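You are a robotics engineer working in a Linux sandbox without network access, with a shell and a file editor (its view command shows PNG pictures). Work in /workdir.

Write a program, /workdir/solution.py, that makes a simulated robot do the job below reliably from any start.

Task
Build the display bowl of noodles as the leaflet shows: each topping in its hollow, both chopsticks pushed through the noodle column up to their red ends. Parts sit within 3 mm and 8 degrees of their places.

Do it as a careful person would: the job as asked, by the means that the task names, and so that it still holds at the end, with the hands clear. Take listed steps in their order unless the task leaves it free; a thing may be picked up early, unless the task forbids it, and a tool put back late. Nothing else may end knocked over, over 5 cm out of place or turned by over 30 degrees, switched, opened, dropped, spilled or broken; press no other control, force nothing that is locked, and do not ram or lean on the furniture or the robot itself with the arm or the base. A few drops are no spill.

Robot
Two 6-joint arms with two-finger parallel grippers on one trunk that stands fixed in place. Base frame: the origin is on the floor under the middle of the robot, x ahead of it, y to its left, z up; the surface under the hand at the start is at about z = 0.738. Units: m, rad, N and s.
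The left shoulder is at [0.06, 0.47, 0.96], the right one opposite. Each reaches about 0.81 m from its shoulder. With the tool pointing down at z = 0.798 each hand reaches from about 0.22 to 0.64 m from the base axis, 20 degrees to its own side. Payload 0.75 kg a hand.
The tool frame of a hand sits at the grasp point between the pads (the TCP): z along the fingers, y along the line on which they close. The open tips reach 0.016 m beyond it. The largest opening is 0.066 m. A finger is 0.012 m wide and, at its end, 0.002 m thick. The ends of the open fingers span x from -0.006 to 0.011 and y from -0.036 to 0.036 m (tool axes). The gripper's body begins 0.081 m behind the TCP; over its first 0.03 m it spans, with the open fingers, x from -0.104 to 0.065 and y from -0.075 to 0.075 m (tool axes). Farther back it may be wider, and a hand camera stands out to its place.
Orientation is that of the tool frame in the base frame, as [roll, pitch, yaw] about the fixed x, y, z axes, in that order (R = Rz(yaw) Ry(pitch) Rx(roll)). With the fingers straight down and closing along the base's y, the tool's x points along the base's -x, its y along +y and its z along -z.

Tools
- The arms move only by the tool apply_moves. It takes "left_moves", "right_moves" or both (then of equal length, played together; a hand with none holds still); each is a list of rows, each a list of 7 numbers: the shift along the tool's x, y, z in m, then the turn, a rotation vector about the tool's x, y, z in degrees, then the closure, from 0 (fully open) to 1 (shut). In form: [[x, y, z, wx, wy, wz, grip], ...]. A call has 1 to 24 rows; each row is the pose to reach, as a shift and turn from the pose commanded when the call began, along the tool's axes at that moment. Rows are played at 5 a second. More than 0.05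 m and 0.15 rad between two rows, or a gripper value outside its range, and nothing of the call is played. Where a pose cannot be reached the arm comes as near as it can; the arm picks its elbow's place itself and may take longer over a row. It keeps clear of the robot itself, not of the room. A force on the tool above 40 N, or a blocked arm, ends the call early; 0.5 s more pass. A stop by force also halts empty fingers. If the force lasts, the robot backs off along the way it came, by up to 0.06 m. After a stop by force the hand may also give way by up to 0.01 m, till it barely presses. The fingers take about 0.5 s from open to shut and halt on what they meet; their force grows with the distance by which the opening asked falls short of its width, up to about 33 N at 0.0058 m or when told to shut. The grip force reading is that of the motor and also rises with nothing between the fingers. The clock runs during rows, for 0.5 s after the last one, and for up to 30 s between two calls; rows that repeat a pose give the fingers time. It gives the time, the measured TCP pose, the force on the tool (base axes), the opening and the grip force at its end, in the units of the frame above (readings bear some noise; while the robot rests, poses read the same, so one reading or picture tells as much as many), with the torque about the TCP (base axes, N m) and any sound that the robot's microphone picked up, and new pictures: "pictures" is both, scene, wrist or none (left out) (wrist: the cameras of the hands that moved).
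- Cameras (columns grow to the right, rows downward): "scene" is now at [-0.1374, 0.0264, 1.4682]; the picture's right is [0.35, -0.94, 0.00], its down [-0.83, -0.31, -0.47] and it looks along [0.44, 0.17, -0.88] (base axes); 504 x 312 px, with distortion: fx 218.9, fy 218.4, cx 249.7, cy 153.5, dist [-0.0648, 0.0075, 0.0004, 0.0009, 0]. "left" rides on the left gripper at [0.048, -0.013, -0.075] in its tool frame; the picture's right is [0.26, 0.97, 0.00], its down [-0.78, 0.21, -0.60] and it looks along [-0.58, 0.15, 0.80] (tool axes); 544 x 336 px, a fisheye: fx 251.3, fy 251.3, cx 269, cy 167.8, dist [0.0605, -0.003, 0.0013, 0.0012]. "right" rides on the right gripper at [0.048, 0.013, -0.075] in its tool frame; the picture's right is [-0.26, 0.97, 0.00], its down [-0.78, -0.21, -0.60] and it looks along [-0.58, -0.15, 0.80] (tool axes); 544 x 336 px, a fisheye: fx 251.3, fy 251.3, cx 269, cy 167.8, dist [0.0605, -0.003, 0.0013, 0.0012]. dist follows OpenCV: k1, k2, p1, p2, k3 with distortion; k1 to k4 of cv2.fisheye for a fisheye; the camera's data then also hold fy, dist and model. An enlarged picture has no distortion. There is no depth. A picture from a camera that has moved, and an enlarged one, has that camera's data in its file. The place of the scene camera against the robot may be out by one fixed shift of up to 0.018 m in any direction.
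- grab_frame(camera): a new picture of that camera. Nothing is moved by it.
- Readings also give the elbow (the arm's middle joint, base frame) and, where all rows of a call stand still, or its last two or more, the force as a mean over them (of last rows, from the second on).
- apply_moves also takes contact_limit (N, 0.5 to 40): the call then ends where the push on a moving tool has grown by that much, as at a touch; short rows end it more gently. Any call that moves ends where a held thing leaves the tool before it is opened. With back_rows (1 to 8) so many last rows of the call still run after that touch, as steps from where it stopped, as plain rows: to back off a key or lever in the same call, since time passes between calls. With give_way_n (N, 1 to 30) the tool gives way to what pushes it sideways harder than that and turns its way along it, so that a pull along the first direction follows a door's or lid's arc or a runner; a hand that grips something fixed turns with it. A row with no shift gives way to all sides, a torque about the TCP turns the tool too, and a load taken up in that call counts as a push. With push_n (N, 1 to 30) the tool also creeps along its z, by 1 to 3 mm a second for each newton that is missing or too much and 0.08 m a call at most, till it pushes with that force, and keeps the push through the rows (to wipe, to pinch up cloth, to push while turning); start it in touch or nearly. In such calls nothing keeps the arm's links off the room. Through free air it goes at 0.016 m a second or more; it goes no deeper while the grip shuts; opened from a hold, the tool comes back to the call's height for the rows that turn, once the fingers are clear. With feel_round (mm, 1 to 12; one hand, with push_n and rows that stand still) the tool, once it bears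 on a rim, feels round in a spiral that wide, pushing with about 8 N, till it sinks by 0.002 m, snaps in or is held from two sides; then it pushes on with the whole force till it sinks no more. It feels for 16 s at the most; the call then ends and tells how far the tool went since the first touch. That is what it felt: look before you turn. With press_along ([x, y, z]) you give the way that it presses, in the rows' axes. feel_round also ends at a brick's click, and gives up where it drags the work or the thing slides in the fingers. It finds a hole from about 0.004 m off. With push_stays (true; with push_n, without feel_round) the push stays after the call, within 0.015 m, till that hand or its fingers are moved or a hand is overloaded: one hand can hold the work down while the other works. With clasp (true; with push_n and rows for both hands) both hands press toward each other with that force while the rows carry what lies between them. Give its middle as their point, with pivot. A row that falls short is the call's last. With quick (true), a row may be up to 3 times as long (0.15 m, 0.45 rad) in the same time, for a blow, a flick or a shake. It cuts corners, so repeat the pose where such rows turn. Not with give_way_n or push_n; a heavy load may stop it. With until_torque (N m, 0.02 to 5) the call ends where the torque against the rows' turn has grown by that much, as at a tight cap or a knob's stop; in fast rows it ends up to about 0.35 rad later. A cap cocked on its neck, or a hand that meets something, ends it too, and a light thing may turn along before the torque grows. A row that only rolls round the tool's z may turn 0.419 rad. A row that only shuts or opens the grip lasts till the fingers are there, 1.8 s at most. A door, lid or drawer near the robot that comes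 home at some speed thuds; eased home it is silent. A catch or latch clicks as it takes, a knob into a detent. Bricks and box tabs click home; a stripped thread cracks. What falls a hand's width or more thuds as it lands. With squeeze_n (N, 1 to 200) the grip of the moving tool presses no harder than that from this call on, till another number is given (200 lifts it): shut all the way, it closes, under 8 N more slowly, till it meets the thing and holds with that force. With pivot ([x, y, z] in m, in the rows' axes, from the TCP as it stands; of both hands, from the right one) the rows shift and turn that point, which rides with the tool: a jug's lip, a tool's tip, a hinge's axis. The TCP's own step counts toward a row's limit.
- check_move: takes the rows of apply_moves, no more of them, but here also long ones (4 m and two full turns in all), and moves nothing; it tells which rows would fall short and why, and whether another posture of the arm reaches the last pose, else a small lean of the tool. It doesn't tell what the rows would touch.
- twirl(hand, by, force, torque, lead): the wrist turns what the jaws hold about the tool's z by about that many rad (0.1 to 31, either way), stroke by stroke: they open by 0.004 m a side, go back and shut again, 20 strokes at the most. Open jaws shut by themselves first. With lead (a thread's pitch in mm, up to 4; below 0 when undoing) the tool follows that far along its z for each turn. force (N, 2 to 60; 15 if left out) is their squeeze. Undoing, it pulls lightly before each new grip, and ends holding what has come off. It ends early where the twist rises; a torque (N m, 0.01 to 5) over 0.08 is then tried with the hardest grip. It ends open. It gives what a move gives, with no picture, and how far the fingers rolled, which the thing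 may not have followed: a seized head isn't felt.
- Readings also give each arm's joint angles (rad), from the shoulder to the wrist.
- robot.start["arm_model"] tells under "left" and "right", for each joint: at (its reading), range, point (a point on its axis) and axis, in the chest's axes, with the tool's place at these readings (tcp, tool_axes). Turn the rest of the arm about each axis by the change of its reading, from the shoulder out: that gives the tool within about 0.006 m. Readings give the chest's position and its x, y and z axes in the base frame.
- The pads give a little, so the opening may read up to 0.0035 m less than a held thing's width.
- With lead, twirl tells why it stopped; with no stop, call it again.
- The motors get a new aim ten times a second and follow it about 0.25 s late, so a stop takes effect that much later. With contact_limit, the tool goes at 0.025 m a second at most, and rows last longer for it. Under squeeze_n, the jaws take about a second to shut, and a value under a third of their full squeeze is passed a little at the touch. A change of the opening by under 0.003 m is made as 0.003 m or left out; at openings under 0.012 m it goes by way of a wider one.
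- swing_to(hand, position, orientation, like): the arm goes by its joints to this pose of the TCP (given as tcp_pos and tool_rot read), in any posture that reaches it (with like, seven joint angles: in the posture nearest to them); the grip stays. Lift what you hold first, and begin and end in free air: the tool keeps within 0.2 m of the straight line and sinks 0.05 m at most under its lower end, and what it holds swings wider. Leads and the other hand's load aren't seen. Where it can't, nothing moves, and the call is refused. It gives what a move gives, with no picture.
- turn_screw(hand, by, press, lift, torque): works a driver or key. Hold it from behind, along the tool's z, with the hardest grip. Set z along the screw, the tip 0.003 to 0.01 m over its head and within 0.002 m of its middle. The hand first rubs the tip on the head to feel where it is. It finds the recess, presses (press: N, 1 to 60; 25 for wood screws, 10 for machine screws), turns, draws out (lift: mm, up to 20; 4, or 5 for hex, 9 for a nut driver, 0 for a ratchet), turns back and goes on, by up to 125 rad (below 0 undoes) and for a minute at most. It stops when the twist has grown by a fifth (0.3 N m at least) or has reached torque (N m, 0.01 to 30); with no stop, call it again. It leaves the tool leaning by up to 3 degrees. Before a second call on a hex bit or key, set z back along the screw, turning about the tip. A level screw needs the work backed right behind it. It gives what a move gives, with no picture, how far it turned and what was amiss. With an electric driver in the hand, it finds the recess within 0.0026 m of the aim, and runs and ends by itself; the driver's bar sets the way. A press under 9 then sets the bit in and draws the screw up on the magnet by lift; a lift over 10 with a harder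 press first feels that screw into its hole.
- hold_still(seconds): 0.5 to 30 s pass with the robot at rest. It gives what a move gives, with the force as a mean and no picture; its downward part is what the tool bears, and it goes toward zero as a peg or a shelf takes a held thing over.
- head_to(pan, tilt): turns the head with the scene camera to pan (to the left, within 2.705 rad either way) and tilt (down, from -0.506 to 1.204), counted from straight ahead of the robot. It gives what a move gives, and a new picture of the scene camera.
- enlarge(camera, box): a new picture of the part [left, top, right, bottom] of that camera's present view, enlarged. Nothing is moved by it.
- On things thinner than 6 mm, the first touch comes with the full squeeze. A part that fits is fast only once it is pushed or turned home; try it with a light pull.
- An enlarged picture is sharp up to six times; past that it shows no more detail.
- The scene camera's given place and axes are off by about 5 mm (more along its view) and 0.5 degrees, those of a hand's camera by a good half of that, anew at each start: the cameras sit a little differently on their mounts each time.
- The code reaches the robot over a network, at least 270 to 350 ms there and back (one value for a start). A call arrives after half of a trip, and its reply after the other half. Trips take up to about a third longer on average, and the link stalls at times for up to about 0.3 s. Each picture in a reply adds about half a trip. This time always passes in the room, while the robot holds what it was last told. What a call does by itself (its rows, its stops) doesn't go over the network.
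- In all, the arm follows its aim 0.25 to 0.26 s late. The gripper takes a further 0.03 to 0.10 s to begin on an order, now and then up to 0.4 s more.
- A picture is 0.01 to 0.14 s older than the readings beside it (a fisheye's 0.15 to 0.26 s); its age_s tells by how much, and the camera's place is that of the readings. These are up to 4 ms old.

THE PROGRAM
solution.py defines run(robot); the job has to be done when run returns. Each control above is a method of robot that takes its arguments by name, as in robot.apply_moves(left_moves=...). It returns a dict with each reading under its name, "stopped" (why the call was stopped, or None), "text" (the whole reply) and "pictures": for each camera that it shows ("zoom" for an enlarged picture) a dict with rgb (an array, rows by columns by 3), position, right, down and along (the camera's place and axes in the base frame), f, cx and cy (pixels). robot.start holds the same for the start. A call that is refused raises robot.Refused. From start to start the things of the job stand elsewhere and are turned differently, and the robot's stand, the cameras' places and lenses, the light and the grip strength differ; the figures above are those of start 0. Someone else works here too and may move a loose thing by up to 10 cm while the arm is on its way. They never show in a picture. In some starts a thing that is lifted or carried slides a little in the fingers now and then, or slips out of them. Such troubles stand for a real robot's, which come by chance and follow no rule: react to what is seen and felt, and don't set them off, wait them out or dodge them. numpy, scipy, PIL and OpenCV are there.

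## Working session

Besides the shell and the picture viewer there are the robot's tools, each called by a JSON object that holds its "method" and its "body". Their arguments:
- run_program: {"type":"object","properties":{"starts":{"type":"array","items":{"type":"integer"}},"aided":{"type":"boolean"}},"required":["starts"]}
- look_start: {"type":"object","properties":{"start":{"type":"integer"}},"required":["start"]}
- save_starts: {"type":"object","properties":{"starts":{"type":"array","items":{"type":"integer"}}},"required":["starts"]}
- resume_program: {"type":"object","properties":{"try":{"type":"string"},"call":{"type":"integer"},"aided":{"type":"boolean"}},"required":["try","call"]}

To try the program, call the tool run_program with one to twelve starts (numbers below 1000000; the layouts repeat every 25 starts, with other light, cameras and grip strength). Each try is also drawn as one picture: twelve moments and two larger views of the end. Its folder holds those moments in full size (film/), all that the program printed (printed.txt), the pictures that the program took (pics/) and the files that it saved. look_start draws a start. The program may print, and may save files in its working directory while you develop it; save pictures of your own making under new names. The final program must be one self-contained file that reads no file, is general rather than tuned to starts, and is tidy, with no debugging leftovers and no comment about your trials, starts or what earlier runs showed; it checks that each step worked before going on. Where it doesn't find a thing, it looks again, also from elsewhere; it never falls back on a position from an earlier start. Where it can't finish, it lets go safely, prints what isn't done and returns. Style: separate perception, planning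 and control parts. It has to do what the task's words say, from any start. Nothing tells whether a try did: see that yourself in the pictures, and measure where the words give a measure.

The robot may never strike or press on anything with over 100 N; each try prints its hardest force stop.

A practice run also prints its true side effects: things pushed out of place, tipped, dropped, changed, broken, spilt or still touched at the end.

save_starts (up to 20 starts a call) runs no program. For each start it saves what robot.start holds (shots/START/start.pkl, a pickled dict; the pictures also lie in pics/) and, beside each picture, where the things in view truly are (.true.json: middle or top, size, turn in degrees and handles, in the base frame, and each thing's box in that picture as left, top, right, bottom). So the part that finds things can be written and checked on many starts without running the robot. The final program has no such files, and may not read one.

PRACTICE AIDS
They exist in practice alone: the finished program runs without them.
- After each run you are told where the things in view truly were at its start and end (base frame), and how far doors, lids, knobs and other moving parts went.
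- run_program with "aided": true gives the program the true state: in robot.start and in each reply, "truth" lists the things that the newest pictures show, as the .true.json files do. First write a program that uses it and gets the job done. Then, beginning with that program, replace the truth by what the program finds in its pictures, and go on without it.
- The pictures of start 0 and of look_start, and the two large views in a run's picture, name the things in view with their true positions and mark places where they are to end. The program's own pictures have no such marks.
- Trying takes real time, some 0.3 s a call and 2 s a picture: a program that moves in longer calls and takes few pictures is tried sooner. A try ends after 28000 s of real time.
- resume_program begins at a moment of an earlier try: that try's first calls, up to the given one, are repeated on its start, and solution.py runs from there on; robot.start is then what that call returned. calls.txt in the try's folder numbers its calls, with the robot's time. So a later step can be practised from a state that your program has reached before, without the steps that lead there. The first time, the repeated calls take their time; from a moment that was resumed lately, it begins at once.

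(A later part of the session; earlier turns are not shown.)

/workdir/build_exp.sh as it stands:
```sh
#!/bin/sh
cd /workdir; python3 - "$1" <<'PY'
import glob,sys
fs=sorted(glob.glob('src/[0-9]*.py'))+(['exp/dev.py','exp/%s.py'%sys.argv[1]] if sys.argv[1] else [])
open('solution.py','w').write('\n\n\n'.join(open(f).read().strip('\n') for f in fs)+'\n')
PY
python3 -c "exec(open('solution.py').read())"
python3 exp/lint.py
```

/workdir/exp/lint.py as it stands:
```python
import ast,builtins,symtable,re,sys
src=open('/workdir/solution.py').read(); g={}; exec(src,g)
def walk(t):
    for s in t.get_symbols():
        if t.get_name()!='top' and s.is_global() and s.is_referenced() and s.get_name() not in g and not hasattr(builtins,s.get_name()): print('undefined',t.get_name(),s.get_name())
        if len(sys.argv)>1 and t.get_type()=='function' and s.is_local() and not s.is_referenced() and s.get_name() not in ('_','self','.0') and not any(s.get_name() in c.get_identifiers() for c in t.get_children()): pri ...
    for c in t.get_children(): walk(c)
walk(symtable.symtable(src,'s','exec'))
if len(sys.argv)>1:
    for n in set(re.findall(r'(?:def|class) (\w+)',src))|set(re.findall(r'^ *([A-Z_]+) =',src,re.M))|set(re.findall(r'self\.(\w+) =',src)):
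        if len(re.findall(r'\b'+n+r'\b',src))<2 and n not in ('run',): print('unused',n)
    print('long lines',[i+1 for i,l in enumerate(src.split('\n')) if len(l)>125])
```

{"method": "run_program", "body": {"starts": [51,52,53,54,57,58,59,62,63,64,65,66]}}

```text
start 51: the program ran to its end; ended at 1410 s after 636 calls; force stops 0; side effects: none; picture: runs/035_start51/film.png
truly, at the start (base frame, m): red display bowl middle [0.474, 0.094, 0.782], turned -179.0 degrees; plastic pork slice middle [0.268, 0.077, 0.748], turned 160.0 degrees; plastic pork slice middle [0.27, 0.56, 0.748], turned 20.0 degrees; plastic pork slice middle [0.271, 0.412, 0.748], turned -145.0 degrees; plastic egg half middle [0.36, 0.441, 0.749], turned 75.0 degrees; plastic egg half middle [0.455, 0.489, 0.749], turned -137.0 degrees; plastic fish cake middle [0.335, 0.564, 0.748], turned 8.0 degrees; plastic fish cake middle [0.42, 0.387, 0.748], turned 103.0 degrees; plastic mushroom middle [0.736, 0.345, 0.75], turned -138.0 degrees; plastic sweetcorn heap middle [0.619, -0.171, 0.748], turned 50.0 degrees; plastic butter cube middle [0.374, -0.089, 0.748], turned 133.0 degrees; plastic spring onion heap middle [0.535, -0.311, 0.748], turned 73.0 degrees; plastic bamboo shoot middle [0.434, -0.424, 0.748], turned -158.0 degrees; plastic bamboo shoot middle [0.34, -0.391, 0.748], turned -53.0 degrees; plastic seaweed sheet middle [0.531, 0.296, 0.778], turned -101.0 degrees; plastic seaweed sheet middle [0.547, 0.375, 0.778], turned -101.0 degrees
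truly, at the end (base frame, m): red display bowl middle [0.347, 0.045, 0.782], turned -89.0 degrees; plastic pork slice middle [0.26, 0.053, 0.814], turned 10.0 degrees; plastic pork slice middle [0.29, 0.112, 0.814], turned -53.0 degrees; plastic pork slice middle [0.352, 0.132, 0.814], turned 173.0 degrees; plastic egg half middle [0.278, -0.005, 0.815], turned 36.0 degrees; plastic egg half middle [0.317, -0.035, 0.815], turned 69.0 degrees; plastic fish cake middle [0.317, 0.025, 0.814], turned -83.0 degrees; plastic fish cake middle [0.319, 0.071, 0.814], turned 52.0 degrees; plastic mushroom middle [0.407, 0.111, 0.816], turned -129.0 degrees; plastic sweetcorn heap middle [0.375, -0.04, 0.814], turned 18.0 degrees; plastic butter cube middle [0.375, -0.04, 0.825], turned 108.0 degrees; plastic spring onion heap middle [0.41, -0.006, 0.814], turned -39.0 degrees; plastic bamboo shoot middle [0.405, 0.068, 0.814], turned 0.0 degrees; plastic bamboo shoot middle [0.405, 0.039, 0.814], turned -179.0 degrees; plastic seaweed sheet middle [0.443, 0.074, 0.826], turned -73.0 degrees; plastic seaweed sheet middle [0.444, 0.019, 0.826], turned -105.0 degrees
Done: all parts sit in their places.;  calls 636 t 1409.6 real 2421

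start 52: the program ran to its end; ended at 1181 s after 555 calls; force stops 0; side effects: none; picture: runs/035_start52/film.png
truly, at the start (base frame, m): red display bowl middle [0.44, 0.017, 0.786], turned 176.0 degrees; plastic pork slice middle [0.548, 0.536, 0.752], turned -106.0 degrees; plastic pork slice middle [0.393, 0.274, 0.752], turned -89.0 degrees; plastic pork slice middle [0.397, 0.48, 0.752], turned 17.0 degrees; plastic egg half middle [0.635, 0.473, 0.753], turned -55.0 degrees; plastic egg half middle [0.497, 0.374, 0.753], turned 81.0 degrees; plastic fish cake middle [0.383, 0.38, 0.752], turned 108.0 degrees; plastic fish cake middle [0.552, 0.261, 0.752], turned -36.0 degrees; plastic mushroom middle [0.286, 0.242, 0.754], turned -52.0 degrees; plastic sweetcorn heap middle [0.351, -0.429, 0.752], turned 103.0 degrees; plastic butter cube middle [0.671, -0.135, 0.752], turned 18.0 degrees; plastic spring onion heap middle [0.398, -0.278, 0.752], turned 12.0 degrees; plastic bamboo shoot middle [0.344, -0.201, 0.752], turned 171.0 degrees; plastic bamboo shoot middle [0.357, -0.347, 0.752], turned -16.0 degrees; plastic seaweed sheet middle [0.642, 0.283, 0.782], turned -83.0 degrees; plastic seaweed sheet middle [0.633, 0.363, 0.782], turned -83.0 degrees
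truly, at the end (base frame, m): red display bowl middle [0.351, 0.03, 0.786], turned -88.0 degrees; plastic pork slice middle [0.264, 0.035, 0.818], turned 172.0 degrees; plastic pork slice middle [0.293, 0.093, 0.818], turned -121.0 degrees; plastic pork slice middle [0.354, 0.116, 0.818], turned 17.0 degrees; plastic egg half middle [0.283, -0.023, 0.819], turned 37.0 degrees; plastic egg half middle [0.323, -0.051, 0.819], turned 71.0 degrees; plastic fish cake middle [0.322, 0.054, 0.818], turned 54.0 degrees; plastic fish cake middle [0.322, 0.008, 0.818], turned -59.0 degrees; plastic mushroom middle [0.409, 0.097, 0.82], turned -60.0 degrees; plastic sweetcorn heap middle [0.381, -0.054, 0.818], turned 110.0 degrees; plastic butter cube middle [0.381, -0.053, 0.829], turned 111.0 degrees; plastic spring onion heap middle [0.415, -0.02, 0.818], turned -128.0 degrees; plastic bamboo shoot middle [0.408, 0.054, 0.818], turned 3.0 degrees; plastic bamboo shoot middle [0.409, 0.024, 0.818], turned 2.0 degrees; plastic seaweed sheet middle [0.447, 0.061, 0.83], turned -72.0 degrees; plastic seaweed sheet middle [0.448, 0.006, 0.83], turned -104.0 degrees
Looking again: the fingers did not get the rim.; Done: all parts sit in their places.;  calls 555 t 1181.3 real 2159

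start 53: the program ran to its end; ended at 1328 s after 602 calls; force stops 0; side effects: none; picture: runs/035_start53/film.png
truly, at the start (base frame, m): red display bowl middle [0.566, -0.005, 0.775], turned -168.0 degrees; plastic pork slice middle [0.357, 0.069, 0.741], turned 109.0 degrees; plastic pork slice middle [0.739, 0.375, 0.741], turned 155.0 degrees; plastic pork slice middle [0.403, 0.542, 0.741], turned 111.0 degrees; plastic egg half middle [0.419, 0.209, 0.742], turned -96.0 degrees; plastic egg half middle [0.507, 0.403, 0.742], turned -96.0 degrees; plastic fish cake middle [0.328, 0.422, 0.741], turned 75.0 degrees; plastic fish cake middle [0.552, 0.211, 0.741], turned 40.0 degrees; plastic mushroom middle [0.387, 0.314, 0.743], turned -52.0 degrees; plastic sweetcorn heap middle [0.749, -0.336, 0.741], turned -10.0 degrees; plastic butter cube middle [0.377, -0.257, 0.741], turned -105.0 degrees; plastic spring onion heap middle [0.449, -0.484, 0.741], turned 177.0 degrees; plastic bamboo shoot middle [0.675, -0.257, 0.741], turned 140.0 degrees; plastic bamboo shoot middle [0.35, -0.164, 0.741], turned 131.0 degrees; plastic seaweed sheet middle [0.621, 0.249, 0.771], turned -100.0 degrees; plastic seaweed sheet middle [0.635, 0.328, 0.771], turned -100.0 degrees
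truly, at the end (base frame, m): red display bowl middle [0.355, 0.039, 0.775], turned -81.0 degrees; plastic pork slice middle [0.289, 0.095, 0.807], turned 111.0 degrees; plastic pork slice middle [0.347, 0.125, 0.807], turned -64.0 degrees; plastic pork slice middle [0.268, 0.033, 0.807], turned -3.0 degrees; plastic egg half middle [0.337, -0.045, 0.808], turned 78.0 degrees; plastic egg half middle [0.293, -0.022, 0.808], turned 44.0 degrees; plastic fish cake middle [0.328, 0.014, 0.807], turned 173.0 degrees; plastic fish cake middle [0.323, 0.059, 0.807], turned 15.0 degrees; plastic mushroom middle [0.404, 0.112, 0.809], turned -68.0 degrees; plastic sweetcorn heap middle [0.395, -0.041, 0.807], turned -64.0 degrees; plastic butter cube middle [0.395, -0.041, 0.818], turned 26.0 degrees; plastic spring onion heap middle [0.425, -0.003, 0.807], turned -121.0 degrees; plastic bamboo shoot middle [0.414, 0.041, 0.807], turned -171.0 degrees; plastic bamboo shoot middle [0.409, 0.07, 0.807], turned 8.0 degrees; plastic seaweed sheet middle [0.445, 0.081, 0.819], turned -64.0 degrees; plastic seaweed sheet middle [0.454, 0.027, 0.819], turned -97.0 degrees
Looking again: the fingers met something at the bamboo shoot.; Done: all parts sit in their places.;  calls 602 t 1327.3 real 2236

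start 54: the program ran to its end; ended at 1174 s after 541 calls; force stops 0; side effects: none; picture: runs/035_start54/film.png
truly, at the start (base frame, m): red display bowl middle [0.487, 0.05, 0.788], turned -87.0 degrees; plastic pork slice middle [0.355, 0.487, 0.754], turned 11.0 degrees; plastic pork slice middle [0.688, 0.379, 0.754], turned -116.0 degrees; plastic pork slice middle [0.35, 0.393, 0.754], turned 15.0 degrees; plastic egg half middle [0.634, 0.297, 0.755], turned -11.0 degrees; plastic egg half middle [0.288, 0.184, 0.755], turned 159.0 degrees; plastic fish cake middle [0.669, -0.116, 0.754], turned 42.0 degrees; plastic fish cake middle [0.432, 0.349, 0.754], turned -87.0 degrees; plastic mushroom middle [0.372, 0.225, 0.756], turned 136.0 degrees; plastic sweetcorn heap middle [0.606, -0.187, 0.754], turned 29.0 degrees; plastic butter cube middle [0.416, -0.444, 0.754], turned -114.0 degrees; plastic spring onion heap middle [0.341, -0.272, 0.754], turned 118.0 degrees; plastic bamboo shoot middle [0.284, -0.263, 0.754], turned 84.0 degrees; plastic bamboo shoot middle [0.341, -0.355, 0.754], turned 113.0 degrees; plastic seaweed sheet middle [0.547, 0.324, 0.784], turned -85.0 degrees; plastic seaweed sheet middle [0.54, 0.404, 0.784], turned -85.0 degrees
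truly, at the end (base frame, m): red display bowl middle [0.362, 0.042, 0.788], turned -81.0 degrees; plastic pork slice middle [0.275, 0.038, 0.82], turned 41.0 degrees; plastic pork slice middle [0.355, 0.129, 0.82], turned 71.0 degrees; plastic pork slice middle [0.297, 0.099, 0.82], turned 88.0 degrees; plastic egg half middle [0.299, -0.017, 0.821], turned 43.0 degrees; plastic egg half middle [0.343, -0.042, 0.821], turned 78.0 degrees; plastic fish cake middle [0.335, 0.018, 0.82], turned 128.0 degrees; plastic fish cake middle [0.331, 0.063, 0.82], turned -142.0 degrees; plastic mushroom middle [0.413, 0.115, 0.822], turned 149.0 degrees; plastic sweetcorn heap middle [0.401, -0.038, 0.82], turned -64.0 degrees; plastic butter cube middle [0.401, -0.037, 0.831], turned -64.0 degrees; plastic spring onion heap middle [0.432, 0.0, 0.82], turned 149.0 degrees; plastic bamboo shoot middle [0.421, 0.044, 0.82], turned 8.0 degrees; plastic bamboo shoot middle [0.416, 0.073, 0.82], turned 8.0 degrees; plastic seaweed sheet middle [0.46, 0.03, 0.832], turned 83.0 degrees; plastic seaweed sheet middle [0.453, 0.084, 0.832], turned -65.0 degrees
Done: all parts sit in their places.;  calls 541 t 1173.4 real 1977

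start 57: the program ran to its end; ended at 1239 s after 582 calls; force stops 0; side effects: none; picture: runs/035_start57/film.png
truly, at the start (base frame, m): red display bowl middle [0.395, 0.059, 0.78], turned 90.0 degrees; plastic pork slice middle [0.287, 0.254, 0.746], turned -43.0 degrees; plastic pork slice middle [0.59, 0.414, 0.746], turned -152.0 degrees; plastic pork slice middle [0.282, 0.416, 0.746], turned -69.0 degrees; plastic egg half middle [0.69, 0.262, 0.747], turned 67.0 degrees; plastic egg half middle [0.372, 0.48, 0.747], turned 49.0 degrees; plastic fish cake middle [0.239, 0.332, 0.746], turned 5.0 degrees; plastic fish cake middle [0.422, 0.249, 0.746], turned 141.0 degrees; plastic mushroom middle [0.575, 0.29, 0.748], turned 6.0 degrees; plastic sweetcorn heap middle [0.651, -0.321, 0.745], turned -126.0 degrees; plastic butter cube middle [0.33, -0.237, 0.745], turned 171.0 degrees; plastic spring onion heap middle [0.248, -0.24, 0.745], turned 32.0 degrees; plastic bamboo shoot middle [0.584, -0.03, 0.746], turned 73.0 degrees; plastic bamboo shoot middle [0.371, -0.39, 0.746], turned 26.0 degrees; plastic seaweed sheet middle [0.485, 0.296, 0.775], turned -87.0 degrees; plastic seaweed sheet middle [0.481, 0.376, 0.775], turned -87.0 degrees
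truly, at the end (base frame, m): red display bowl middle [0.329, 0.033, 0.78], turned -85.0 degrees; plastic pork slice middle [0.242, 0.035, 0.812], turned -51.0 degrees; plastic pork slice middle [0.327, 0.12, 0.812], turned 175.0 degrees; plastic pork slice middle [0.267, 0.095, 0.812], turned -117.0 degrees; plastic egg half middle [0.263, -0.022, 0.812], turned 40.0 degrees; plastic egg half middle [0.305, -0.049, 0.812], turned 74.0 degrees; plastic fish cake middle [0.299, 0.057, 0.812], turned -34.0 degrees; plastic fish cake middle [0.301, 0.011, 0.812], turned 123.0 degrees; plastic mushroom middle [0.384, 0.103, 0.814], turned -35.0 degrees; plastic sweetcorn heap middle [0.363, -0.048, 0.811], turned 112.0 degrees; plastic butter cube middle [0.363, -0.049, 0.822], turned 112.0 degrees; plastic spring onion heap middle [0.395, -0.013, 0.812], turned -35.0 degrees; plastic bamboo shoot middle [0.385, 0.061, 0.812], turned 5.0 degrees; plastic bamboo shoot middle [0.388, 0.031, 0.812], turned -175.0 degrees; plastic seaweed sheet middle [0.427, 0.014, 0.823], turned 79.0 degrees; plastic seaweed sheet middle [0.423, 0.069, 0.824], turned 111.0 degrees
Looking again: the fingers did not get the rim.; Looking again: the fingers met something at the sweetcorn.; Done: all parts sit in their places.;  calls 582 t 1238.7 real 2175

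start 58: the program ran to its end; ended at 1038 s after 483 calls; force stops 0; side effects: none; picture: runs/035_start58/film.png
truly, at the start (base frame, m): red display bowl middle [0.428, 0.11, 0.773], turned -93.0 degrees; plastic pork slice middle [0.442, 0.532, 0.738], turned -65.0 degrees; plastic pork slice middle [0.308, 0.62, 0.738], turned -71.0 degrees; plastic pork slice middle [0.395, 0.442, 0.738], turned 78.0 degrees; plastic egg half middle [0.278, 0.325, 0.739], turned 81.0 degrees; plastic egg half middle [0.295, 0.514, 0.739], turned 68.0 degrees; plastic fish cake middle [0.42, 0.367, 0.738], turned 68.0 degrees; plastic fish cake middle [0.348, 0.303, 0.738], turned -129.0 degrees; plastic mushroom middle [0.618, 0.438, 0.741], turned 74.0 degrees; plastic sweetcorn heap middle [0.263, -0.151, 0.738], turned 129.0 degrees; plastic butter cube middle [0.296, -0.222, 0.738], turned -165.0 degrees; plastic spring onion heap middle [0.55, -0.29, 0.738], turned 60.0 degrees; plastic bamboo shoot middle [0.554, -0.087, 0.739], turned 26.0 degrees; plastic bamboo shoot middle [0.313, -0.336, 0.739], turned -80.0 degrees; plastic seaweed sheet middle [0.51, 0.312, 0.768], turned -84.0 degrees; plastic seaweed sheet middle [0.502, 0.392, 0.768], turned -84.0 degrees
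truly, at the end (base frame, m): red display bowl middle [0.353, 0.049, 0.773], turned -82.0 degrees; plastic pork slice middle [0.288, 0.107, 0.804], turned -138.0 degrees; plastic pork slice middle [0.266, 0.045, 0.804], turned -157.0 degrees; plastic pork slice middle [0.347, 0.136, 0.804], turned 26.0 degrees; plastic egg half middle [0.29, -0.01, 0.805], turned 43.0 degrees; plastic egg half middle [0.334, -0.035, 0.805], turned 77.0 degrees; plastic fish cake middle [0.321, 0.07, 0.804], turned 37.0 degrees; plastic fish cake middle [0.326, 0.025, 0.804], turned -143.0 degrees; plastic mushroom middle [0.404, 0.122, 0.807], turned 36.0 degrees; plastic sweetcorn heap middle [0.39, -0.032, 0.804], turned 115.0 degrees; plastic butter cube middle [0.39, -0.033, 0.815], turned 115.0 degrees; plastic spring onion heap middle [0.422, 0.007, 0.804], turned 58.0 degrees; plastic bamboo shoot middle [0.411, 0.05, 0.805], turned 8.0 degrees; plastic bamboo shoot middle [0.407, 0.079, 0.805], turned 8.0 degrees; plastic seaweed sheet middle [0.452, 0.037, 0.816], turned -98.0 degrees; plastic seaweed sheet middle [0.444, 0.09, 0.816], turned -66.0 degrees
Done: all parts sit in their places.;  calls 483 t 1037.5 real 1816

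start 59: the program ran to its end; ended at 1489 s after 706 calls; force stops 0; side effects: none; picture: runs/035_start59/film.png
truly, at the start (base frame, m): red display bowl middle [0.505, -0.008, 0.79], turned 174.0 degrees; plastic pork slice middle [0.334, 0.259, 0.755], turned 77.0 degrees; plastic pork slice middle [0.368, 0.182, 0.755], turned 85.0 degrees; plastic pork slice middle [0.468, 0.418, 0.755], turned 87.0 degrees; plastic egg half middle [0.716, 0.305, 0.756], turned -24.0 degrees; plastic egg half middle [0.357, 0.425, 0.756], turned -135.0 degrees; plastic fish cake middle [0.629, 0.332, 0.755], turned -177.0 degrees; plastic fish cake middle [0.38, 0.34, 0.755], turned 141.0 degrees; plastic mushroom middle [0.277, 0.335, 0.758], turned -126.0 degrees; plastic sweetcorn heap middle [0.509, -0.486, 0.755], turned -59.0 degrees; plastic butter cube middle [0.278, 0.028, 0.755], turned 22.0 degrees; plastic spring onion heap middle [0.295, -0.204, 0.755], turned -67.0 degrees; plastic bamboo shoot middle [0.405, -0.338, 0.756], turned 56.0 degrees; plastic bamboo shoot middle [0.698, -0.211, 0.756], turned -38.0 degrees; plastic seaweed sheet middle [0.494, 0.204, 0.785], turned -78.0 degrees; plastic seaweed sheet middle [0.478, 0.282, 0.785], turned -78.0 degrees
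truly, at the end (base frame, m): red display bowl middle [0.351, 0.015, 0.79], turned -81.0 degrees; plastic pork slice middle [0.345, 0.102, 0.821], turned 68.0 degrees; plastic pork slice middle [0.264, 0.011, 0.821], turned 65.0 degrees; plastic pork slice middle [0.286, 0.072, 0.821], turned 22.0 degrees; plastic egg half middle [0.289, -0.044, 0.822], turned 44.0 degrees; plastic egg half middle [0.333, -0.069, 0.822], turned 78.0 degrees; plastic fish cake middle [0.32, 0.037, 0.821], turned 38.0 degrees; plastic fish cake middle [0.325, -0.009, 0.821], turned 105.0 degrees; plastic mushroom middle [0.402, 0.088, 0.824], turned -166.0 degrees; plastic sweetcorn heap middle [0.39, -0.064, 0.821], turned 25.0 degrees; plastic butter cube middle [0.391, -0.063, 0.832], turned 115.0 degrees; plastic spring onion heap middle [0.421, -0.027, 0.821], turned -121.0 degrees; plastic bamboo shoot middle [0.405, 0.045, 0.822], turned -171.0 degrees; plastic bamboo shoot middle [0.41, 0.017, 0.822], turned 9.0 degrees; plastic seaweed sheet middle [0.451, 0.003, 0.833], turned 83.0 degrees; plastic seaweed sheet middle [0.444, 0.058, 0.833], turned 115.0 degrees
Looking again: the butter cube is not where it was.; Looking again: the butter cube does not sit in its hollow.; Looking again: the seaweed sheet does not sit in its hollow.; Done: all parts sit in their places.;  calls 706 t 1488.4 real 2364

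start 62: the program ran to its end; ended at 1228 s after 559 calls; force stops 0; side effects: none; picture: runs/035_start62/film.png
truly, at the start (base frame, m): red display bowl middle [0.529, -0.019, 0.781], turned -3.0 degrees; plastic pork slice middle [0.5, 0.508, 0.746], turned 133.0 degrees; plastic pork slice middle [0.266, 0.268, 0.746], turned -34.0 degrees; plastic pork slice middle [0.603, 0.401, 0.746], turned -79.0 degrees; plastic egg half middle [0.321, -0.004, 0.747], turned -135.0 degrees; plastic egg half middle [0.404, 0.223, 0.747], turned -116.0 degrees; plastic fish cake middle [0.305, 0.144, 0.746], turned 144.0 degrees; plastic fish cake middle [0.4, 0.397, 0.746], turned -32.0 degrees; plastic mushroom middle [0.618, 0.259, 0.749], turned -156.0 degrees; plastic sweetcorn heap middle [0.399, -0.433, 0.746], turned -59.0 degrees; plastic butter cube middle [0.411, -0.353, 0.746], turned 15.0 degrees; plastic spring onion heap middle [0.4, -0.286, 0.746], turned -174.0 degrees; plastic bamboo shoot middle [0.348, -0.177, 0.747], turned -36.0 degrees; plastic bamboo shoot middle [0.334, -0.107, 0.747], turned -43.0 degrees; plastic seaweed sheet middle [0.498, 0.227, 0.776], turned -112.0 degrees; plastic seaweed sheet middle [0.528, 0.301, 0.776], turned -112.0 degrees
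truly, at the end (base frame, m): red display bowl middle [0.36, 0.04, 0.781], turned -85.0 degrees; plastic pork slice middle [0.272, 0.042, 0.812], turned 38.0 degrees; plastic pork slice middle [0.358, 0.127, 0.812], turned -5.0 degrees; plastic pork slice middle [0.298, 0.101, 0.812], turned -116.0 degrees; plastic egg half middle [0.337, -0.042, 0.813], turned 75.0 degrees; plastic egg half middle [0.294, -0.015, 0.813], turned 39.0 degrees; plastic fish cake middle [0.33, 0.063, 0.812], turned 147.0 degrees; plastic fish cake middle [0.332, 0.017, 0.812], turned -100.0 degrees; plastic mushroom middle [0.414, 0.111, 0.815], turned 11.0 degrees; plastic sweetcorn heap middle [0.394, -0.041, 0.812], turned 22.0 degrees; plastic butter cube middle [0.394, -0.042, 0.823], turned 112.0 degrees; plastic spring onion heap middle [0.426, -0.006, 0.812], turned -125.0 degrees; plastic bamboo shoot middle [0.419, 0.038, 0.813], turned -175.0 degrees; plastic bamboo shoot middle [0.416, 0.068, 0.813], turned -175.0 degrees; plastic seaweed sheet middle [0.453, 0.076, 0.824], turned -69.0 degrees; plastic seaweed sheet middle [0.456, 0.022, 0.824], turned -101.0 degrees
Done: all parts sit in their places.;  calls 559 t 1227.4 real 2158

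start 63: the program ran to its end; ended at 1397 s after 660 calls; force stops 0; side effects: none; picture: runs/035_start63/film.png
truly, at the start (base frame, m): red display bowl middle [0.576, -0.166, 0.778], turned 103.0 degrees; plastic pork slice middle [0.32, -0.034, 0.743], turned -30.0 degrees; plastic pork slice middle [0.396, 0.206, 0.743], turned -148.0 degrees; plastic pork slice middle [0.509, 0.139, 0.743], turned 69.0 degrees; plastic egg half middle [0.293, 0.27, 0.744], turned 59.0 degrees; plastic egg half middle [0.618, 0.259, 0.744], turned -25.0 degrees; plastic fish cake middle [0.48, 0.071, 0.743], turned -78.0 degrees; plastic fish cake middle [0.396, 0.119, 0.743], turned -158.0 degrees; plastic mushroom middle [0.324, 0.101, 0.746], turned -70.0 degrees; plastic sweetcorn heap middle [0.461, -0.527, 0.743], turned -156.0 degrees; plastic butter cube middle [0.704, -0.42, 0.743], turned -9.0 degrees; plastic spring onion heap middle [0.5, -0.617, 0.743], turned 123.0 degrees; plastic bamboo shoot middle [0.501, -0.389, 0.744], turned 163.0 degrees; plastic bamboo shoot middle [0.445, -0.469, 0.744], turned -160.0 degrees; plastic seaweed sheet middle [0.592, 0.048, 0.773], turned -86.0 degrees; plastic seaweed sheet middle [0.586, 0.127, 0.773], turned -86.0 degrees
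truly, at the end (base frame, m): red display bowl middle [0.347, 0.033, 0.778], turned -85.0 degrees; plastic pork slice middle [0.285, 0.094, 0.809], turned -27.0 degrees; plastic pork slice middle [0.345, 0.119, 0.809], turned 154.0 degrees; plastic pork slice middle [0.26, 0.034, 0.809], turned 17.0 degrees; plastic egg half middle [0.324, -0.05, 0.81], turned 74.0 degrees; plastic egg half middle [0.281, -0.022, 0.81], turned 40.0 degrees; plastic fish cake middle [0.317, 0.056, 0.809], turned 57.0 degrees; plastic fish cake middle [0.319, 0.01, 0.809], turned 169.0 degrees; plastic mushroom middle [0.402, 0.103, 0.812], turned -57.0 degrees; plastic sweetcorn heap middle [0.38, -0.049, 0.809], turned -67.0 degrees; plastic butter cube middle [0.381, -0.05, 0.82], turned 112.0 degrees; plastic spring onion heap middle [0.414, -0.013, 0.809], turned 55.0 degrees; plastic bamboo shoot middle [0.403, 0.061, 0.81], turned 6.0 degrees; plastic bamboo shoot middle [0.406, 0.031, 0.81], turned -175.0 degrees; plastic seaweed sheet middle [0.44, 0.069, 0.821], turned -67.0 degrees; plastic seaweed sheet middle [0.445, 0.014, 0.821], turned -100.0 degrees
Done: all parts sit in their places.;  calls 660 t 1397.2 real 2369

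start 64: the program ran to its end; ended at 1244 s after 564 calls; force stops 0; side effects: none; picture: runs/035_start64/film.png
truly, at the start (base frame, m): red display bowl middle [0.423, 0.007, 0.786], turned -87.0 degrees; plastic pork slice middle [0.423, 0.257, 0.752], turned 147.0 degrees; plastic pork slice middle [0.528, 0.497, 0.752], turned 24.0 degrees; plastic pork slice middle [0.437, 0.391, 0.752], turned -11.0 degrees; plastic egg half middle [0.687, 0.212, 0.753], turned -13.0 degrees; plastic egg half middle [0.675, 0.422, 0.753], turned -155.0 degrees; plastic fish cake middle [0.449, 0.483, 0.752], turned 152.0 degrees; plastic fish cake middle [0.614, 0.122, 0.752], turned 19.0 degrees; plastic mushroom middle [0.501, 0.342, 0.754], turned -33.0 degrees; plastic sweetcorn heap middle [0.372, -0.271, 0.752], turned 23.0 degrees; plastic butter cube middle [0.405, -0.417, 0.752], turned 164.0 degrees; plastic spring onion heap middle [0.614, -0.255, 0.752], turned -51.0 degrees; plastic bamboo shoot middle [0.274, -0.37, 0.752], turned 114.0 degrees; plastic bamboo shoot middle [0.498, -0.476, 0.752], turned -37.0 degrees; plastic seaweed sheet middle [0.604, 0.244, 0.782], turned -93.0 degrees; plastic seaweed sheet middle [0.608, 0.324, 0.782], turned -93.0 degrees
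truly, at the end (base frame, m): red display bowl middle [0.366, 0.044, 0.786], turned -88.0 degrees; plastic pork slice middle [0.308, 0.108, 0.818], turned 126.0 degrees; plastic pork slice middle [0.369, 0.13, 0.818], turned -74.0 degrees; plastic pork slice middle [0.279, 0.05, 0.818], turned -59.0 degrees; plastic egg half middle [0.338, -0.038, 0.819], turned 71.0 degrees; plastic egg half middle [0.297, -0.008, 0.819], turned 36.0 degrees; plastic fish cake middle [0.336, 0.022, 0.818], turned 76.0 degrees; plastic fish cake middle [0.337, 0.069, 0.818], turned 166.0 degrees; plastic mushroom middle [0.425, 0.11, 0.82], turned -60.0 degrees; plastic sweetcorn heap middle [0.395, -0.04, 0.818], turned 18.0 degrees; plastic butter cube middle [0.395, -0.04, 0.829], turned 109.0 degrees; plastic spring onion heap middle [0.429, -0.006, 0.818], turned -39.0 degrees; plastic bamboo shoot middle [0.423, 0.038, 0.818], turned 2.0 degrees; plastic bamboo shoot middle [0.423, 0.068, 0.818], turned -179.0 degrees; plastic seaweed sheet middle [0.461, 0.019, 0.83], turned -104.0 degrees; plastic seaweed sheet middle [0.462, 0.074, 0.83], turned -72.0 degrees
Looking again: the egg half cannot be taken as it lies.; Done: all parts sit in their places.;  calls 564 t 1244.1 real 2139

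start 65: the program ran to its end; ended at 1212 s after 571 calls; force stops 0; side effects: none; picture: runs/035_start65/film.png
truly, at the start (base frame, m): red display bowl middle [0.444, -0.116, 0.786], turned -85.0 degrees; plastic pork slice middle [0.338, 0.37, 0.751], turned -178.0 degrees; plastic pork slice middle [0.277, 0.09, 0.751], turned 125.0 degrees; plastic pork slice middle [0.348, 0.181, 0.751], turned -12.0 degrees; plastic egg half middle [0.41, 0.097, 0.752], turned 128.0 degrees; plastic egg half middle [0.623, 0.337, 0.752], turned -94.0 degrees; plastic fish cake middle [0.652, 0.098, 0.751], turned -63.0 degrees; plastic fish cake middle [0.353, 0.293, 0.751], turned -107.0 degrees; plastic mushroom middle [0.294, 0.255, 0.754], turned 158.0 degrees; plastic sweetcorn heap middle [0.653, -0.278, 0.751], turned 91.0 degrees; plastic butter cube middle [0.461, -0.357, 0.751], turned 49.0 degrees; plastic spring onion heap middle [0.332, -0.349, 0.751], turned 146.0 degrees; plastic bamboo shoot middle [0.495, -0.288, 0.752], turned -142.0 degrees; plastic bamboo shoot middle [0.431, -0.526, 0.752], turned 176.0 degrees; plastic seaweed sheet middle [0.532, 0.184, 0.781], turned -69.0 degrees; plastic seaweed sheet middle [0.504, 0.259, 0.781], turned -69.0 degrees
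truly, at the end (base frame, m): red display bowl middle [0.358, 0.024, 0.786], turned -88.0 degrees; plastic pork slice middle [0.3, 0.088, 0.817], turned 128.0 degrees; plastic pork slice middle [0.272, 0.029, 0.817], turned 171.0 degrees; plastic pork slice middle [0.361, 0.11, 0.817], turned 15.0 degrees; plastic egg half middle [0.29, -0.029, 0.818], turned 37.0 degrees; plastic egg half middle [0.331, -0.058, 0.818], turned 71.0 degrees; plastic fish cake middle [0.329, 0.049, 0.817], turned 144.0 degrees; plastic fish cake middle [0.329, 0.002, 0.817], turned -149.0 degrees; plastic mushroom middle [0.416, 0.091, 0.82], turned 165.0 degrees; plastic sweetcorn heap middle [0.388, -0.06, 0.817], turned 19.0 degrees; plastic butter cube middle [0.388, -0.059, 0.828], turned -71.0 degrees; plastic spring onion heap middle [0.422, -0.026, 0.817], turned 142.0 degrees; plastic bamboo shoot middle [0.417, 0.019, 0.818], turned 2.0 degrees; plastic bamboo shoot middle [0.415, 0.048, 0.818], turned 2.0 degrees; plastic seaweed sheet middle [0.452, 0.054, 0.829], turned 108.0 degrees; plastic seaweed sheet middle [0.455, -0.001, 0.829], turned 76.0 degrees
Done: all parts sit in their places.;  calls 571 t 1211.8 real 2142

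start 66: the program ran to its end; ended at 1314 s after 640 calls; force stops 0; side effects: none; picture: runs/035_start66/film.png
truly, at the start (base frame, m): red display bowl middle [0.496, -0.043, 0.787], turned -93.0 degrees; plastic pork slice middle [0.502, 0.392, 0.753], turned 31.0 degrees; plastic pork slice middle [0.27, 0.231, 0.753], turned 169.0 degrees; plastic pork slice middle [0.368, 0.258, 0.753], turned -4.0 degrees; plastic egg half middle [0.291, 0.075, 0.754], turned -142.0 degrees; plastic egg half middle [0.363, 0.163, 0.754], turned -142.0 degrees; plastic fish cake middle [0.613, 0.201, 0.753], turned -60.0 degrees; plastic fish cake middle [0.445, 0.227, 0.753], turned 114.0 degrees; plastic mushroom middle [0.265, 0.33, 0.755], turned 169.0 degrees; plastic sweetcorn heap middle [0.358, -0.46, 0.753], turned 168.0 degrees; plastic butter cube middle [0.314, -0.39, 0.753], turned -101.0 degrees; plastic spring onion heap middle [0.297, -0.317, 0.753], turned -36.0 degrees; plastic bamboo shoot middle [0.382, -0.279, 0.753], turned 107.0 degrees; plastic bamboo shoot middle [0.604, -0.304, 0.753], turned -65.0 degrees; plastic seaweed sheet middle [0.531, 0.212, 0.783], turned -83.0 degrees; plastic seaweed sheet middle [0.521, 0.291, 0.783], turned -83.0 degrees
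truly, at the end (base frame, m): red display bowl middle [0.369, 0.026, 0.787], turned -80.0 degrees; plastic pork slice middle [0.36, 0.112, 0.819], turned 113.0 degrees; plastic pork slice middle [0.283, 0.019, 0.819], turned 178.0 degrees; plastic pork slice middle [0.303, 0.082, 0.819], turned 0.0 degrees; plastic egg half middle [0.308, -0.035, 0.82], turned 45.0 degrees; plastic egg half middle [0.353, -0.059, 0.82], turned 79.0 degrees; plastic fish cake middle [0.338, 0.046, 0.819], turned 84.0 degrees; plastic fish cake middle [0.344, 0.001, 0.819], turned 84.0 degrees; plastic mushroom middle [0.418, 0.1, 0.821], turned 128.0 degrees; plastic sweetcorn heap middle [0.41, -0.053, 0.819], turned -153.0 degrees; plastic butter cube middle [0.41, -0.053, 0.83], turned -153.0 degrees; plastic spring onion heap middle [0.44, -0.015, 0.819], turned -120.0 degrees; plastic bamboo shoot middle [0.428, 0.028, 0.819], turned -170.0 degrees; plastic bamboo shoot middle [0.423, 0.057, 0.819], turned 10.0 degrees; plastic seaweed sheet middle [0.46, 0.069, 0.831], turned 116.0 degrees; plastic seaweed sheet middle [0.467, 0.015, 0.831], turned 84.0 degrees
Looking again: stopped in row 12 (left hand): the held thing left the tool; the commanded pose is now the meas; Done: all parts sit in their places.;  calls 640 t 1313.8 real 2405
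```

```bash
cd /workdir && ls runs | tail -15 && grep threaded runs/035_*/trace.txt | cut -c1-220 | head -40
```

```text
032_start39
033_start41
034_start41
035_start51
035_start52
035_start53
035_start54
035_start57
035_start58
035_start59
035_start62
035_start63
035_start64
035_start65
035_start66
runs/035_start51/trace.txt:[587]   threaded 0.78 (0.6 0.0 -0.7 0.1 1.6 0.7)
runs/035_start51/trace.txt:[624]   threaded 0.85 (0.4 -0.3 -0.3 0.1 1.6 -0.3)
runs/035_start51/trace.txt:[634]   threaded 0.78 (0.5 -0.2 -0.6 -0.1 1.6 0.3)
runs/035_start51/trace.txt:[635]   threaded 0.85 (0.3 -0.2 -0.2 0.1 1.5 0.1)
runs/035_start52/trace.txt:[499]   threaded 0.85 (0.1 -0.2 -0.6 0.1 1.6 0.1)
runs/035_start52/trace.txt:[540]   threaded 0.83 (0.3 -0.1 -0.4 0.1 1.6 0.1)
runs/035_start52/trace.txt:[553]   threaded 0.84 (0.1 -0.5 -0.3 0.0 1.5 -0.1)
runs/035_start52/trace.txt:[554]   threaded 0.84 (0.3 -0.3 -0.3 0.1 1.5 0.3)
runs/035_start53/trace.txt:[553]   threaded 0.78 (0.1 -0.4 -0.6 0.1 1.6 -0.4)
runs/035_start53/trace.txt:[590]   threaded 0.82 (-0.1 -0.5 -0.7 0.1 1.6 0.1)
runs/035_start53/trace.txt:[600]   threaded 0.70 (-0.1 -0.3 -0.3 -0.2 1.5 0.2)
runs/035_start53/trace.txt:[601]   threaded 0.82 (-0.1 -0.6 -0.5 0.1 1.5 -0.1)
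runs/035_start54/trace.txt:[491]   threaded 0.84 (0.0 -0.4 -0.3 0.1 1.5 -0.1)
runs/035_start54/trace.txt:[528]   threaded 0.77 (-0.1 -0.1 -0.3 0.1 1.5 1.4)
runs/035_start54/trace.txt:[539]   threaded 0.83 (0.3 -0.6 -0.6 0.0 1.6 -1.0)
runs/035_start54/trace.txt:[540]   threaded 0.78 (-0.3 0.1 -0.0 -0.1 1.5 0.5)
runs/035_start57/trace.txt:[524]   threaded 0.85 (-0.1 -0.3 -0.3 0.0 1.5 0.4)
runs/035_start57/trace.txt:[566]   threaded 0.86 (0.1 -0.1 -0.4 0.1 1.6 0.2)
runs/035_start57/trace.txt:[580]   threaded 0.84 (-0.1 0.0 -0.7 -0.3 1.6 0.4)
runs/035_start57/trace.txt:[581]   threaded 0.87 (0.1 -0.0 -0.5 0.1 1.6 0.2)
runs/035_start58/trace.txt:[435]   threaded 0.86 (0.1 -0.3 -0.3 0.1 1.5 0.6)
runs/035_start58/trace.txt:[472]   threaded 0.85 (0.1 -0.2 -0.3 0.0 1.5 0.2)
runs/035_start58/trace.txt:[481]   threaded 0.86 (0.2 -0.2 -0.4 -0.2 1.6 0.6)
runs/035_start58/trace.txt:[482]   threaded 0.86 (-0.0 -0.2 -0.4 0.0 1.6 0.1)
runs/035_start59/trace.txt:[653]   threaded 0.78 (-0.0 0.1 -0.8 0.1 1.6 0.8)
runs/035_start59/trace.txt:[694]   threaded 0.85 (-0.0 -0.3 -0.3 0.1 1.5 0.3)
runs/035_start59/trace.txt:[704]   threaded 0.68 (0.3 -0.5 -0.5 -0.1 1.5 0.2)
runs/035_start59/trace.txt:[705]   threaded 0.86 (-0.1 -0.3 -0.4 0.0 1.5 0.2)
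runs/035_start62/trace.txt:[510]   threaded 0.85 (-0.0 0.0 -0.7 0.1 1.6 0.5)
runs/035_start62/trace.txt:[546]   threaded 0.83 (0.2 -0.1 -0.4 0.0 1.5 0.7)
runs/035_start62/trace.txt:[557]   threaded 0.86 (0.0 -0.2 -0.4 0.0 1.6 0.3)
runs/035_start62/trace.txt:[558]   threaded 0.83 (0.2 -0.1 -0.4 0.1 1.5 0.7)
runs/035_start63/trace.txt:[572]   threaded 0.87 (-0.1 -0.4 -1.0 0.1 1.6 0.0)
runs/035_start63/trace.txt:[639]   threaded 0.88 (-0.2 -0.2 -0.3 -0.0 1.5 0.5)
runs/035_start63/trace.txt:[658]   threaded 0.86 (-0.1 -0.4 -1.1 0.0 1.6 0.1)
runs/035_start63/trace.txt:[659]   threaded 0.88 (-0.0 0.1 -0.6 0.0 1.6 0.5)
runs/035_start64/trace.txt:[511]   threaded 0.84 (0.1 -0.4 -0.4 0.1 1.5 0.6)
runs/035_start64/trace.txt:[552]   threaded 0.87 (0.0 -0.4 -0.2 0.1 1.5 -0.1)
runs/035_start64/trace.txt:[562]   threaded 0.80 (0.2 0.1 -0.7 -0.1 1.6 1.1)
runs/035_start64/trace.txt:[563]   threaded 0.85 (0.0 -0.2 -0.5 0.1 1.6 0.0)
```

```bash
cd /workdir && ./build_exp.sh "" && cmp solution.py final_035.py && echo same && wc -l solution.py && python3 -m py_compile solution.py && grep -n "open(\|pickle\|np.load\|imread\|imwrite\|truth" solution.py | head; head -60 solution.py
```

```text
same
3220 solution.py
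158:        """Signed distance to the faces; a little short of the truth off the corners."""
"""Builds the display bowl of noodles with a two-armed robot.

The file has these parts: geometry, the kit and the robot as models, perception,
planning, control, and the job itself. All lengths are in metres and all poses are
4 x 4 matrices in the table frame: the base frame as the head camera sees it, levelled.
"""
import itertools
from contextlib import suppress
from dataclasses import dataclass, field, replace
from functools import cached_property, lru_cache

import cv2
import numpy as np
from scipy.optimize import least_squares
from scipy.spatial import ConvexHull
from scipy.spatial.transform import Rotation

MM = 0.001
DEG = np.pi / 180
UP = np.array([0.0, 0.0, 1.0])


class Trouble(Exception):
    """A step did not work out; the text says what was seen or felt."""


# ======================================================================================
# Geometry
# ======================================================================================

def pose_of(position=(0, 0, 0), rotation=None):
    pose = np.eye(4)
    pose[:3, 3] = position
    if rotation is not None:
        pose[:3, :3] = rotation
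    return pose


def turn(vector):
    """The rotation matrix of a rotation vector."""
    return cv2.Rodrigues(np.asarray(vector, float))[0]


def turn_vector(rotation):
    return Rotation.from_matrix(rotation[..., :3, :3]).as_rotvec()


def about(axis, angle):
    """Rotation matrices about the x (0), y (1) or z (2) axis, for any array of angles."""
    angle = np.asarray(angle, float)
    i, j = (axis + 1) % 3, (axis + 2) % 3
    rotation = np.zeros(angle.shape + (3, 3))
    rotation[..., axis, axis] = 1
    rotation[..., i, i] = rotation[..., j, j] = np.cos(angle)
    rotation[..., j, i] = np.sin(angle)
    rotation[..., i, j] = -np.sin(angle)
    return rotation


def flat_pose(x, y, z, yaw):
```

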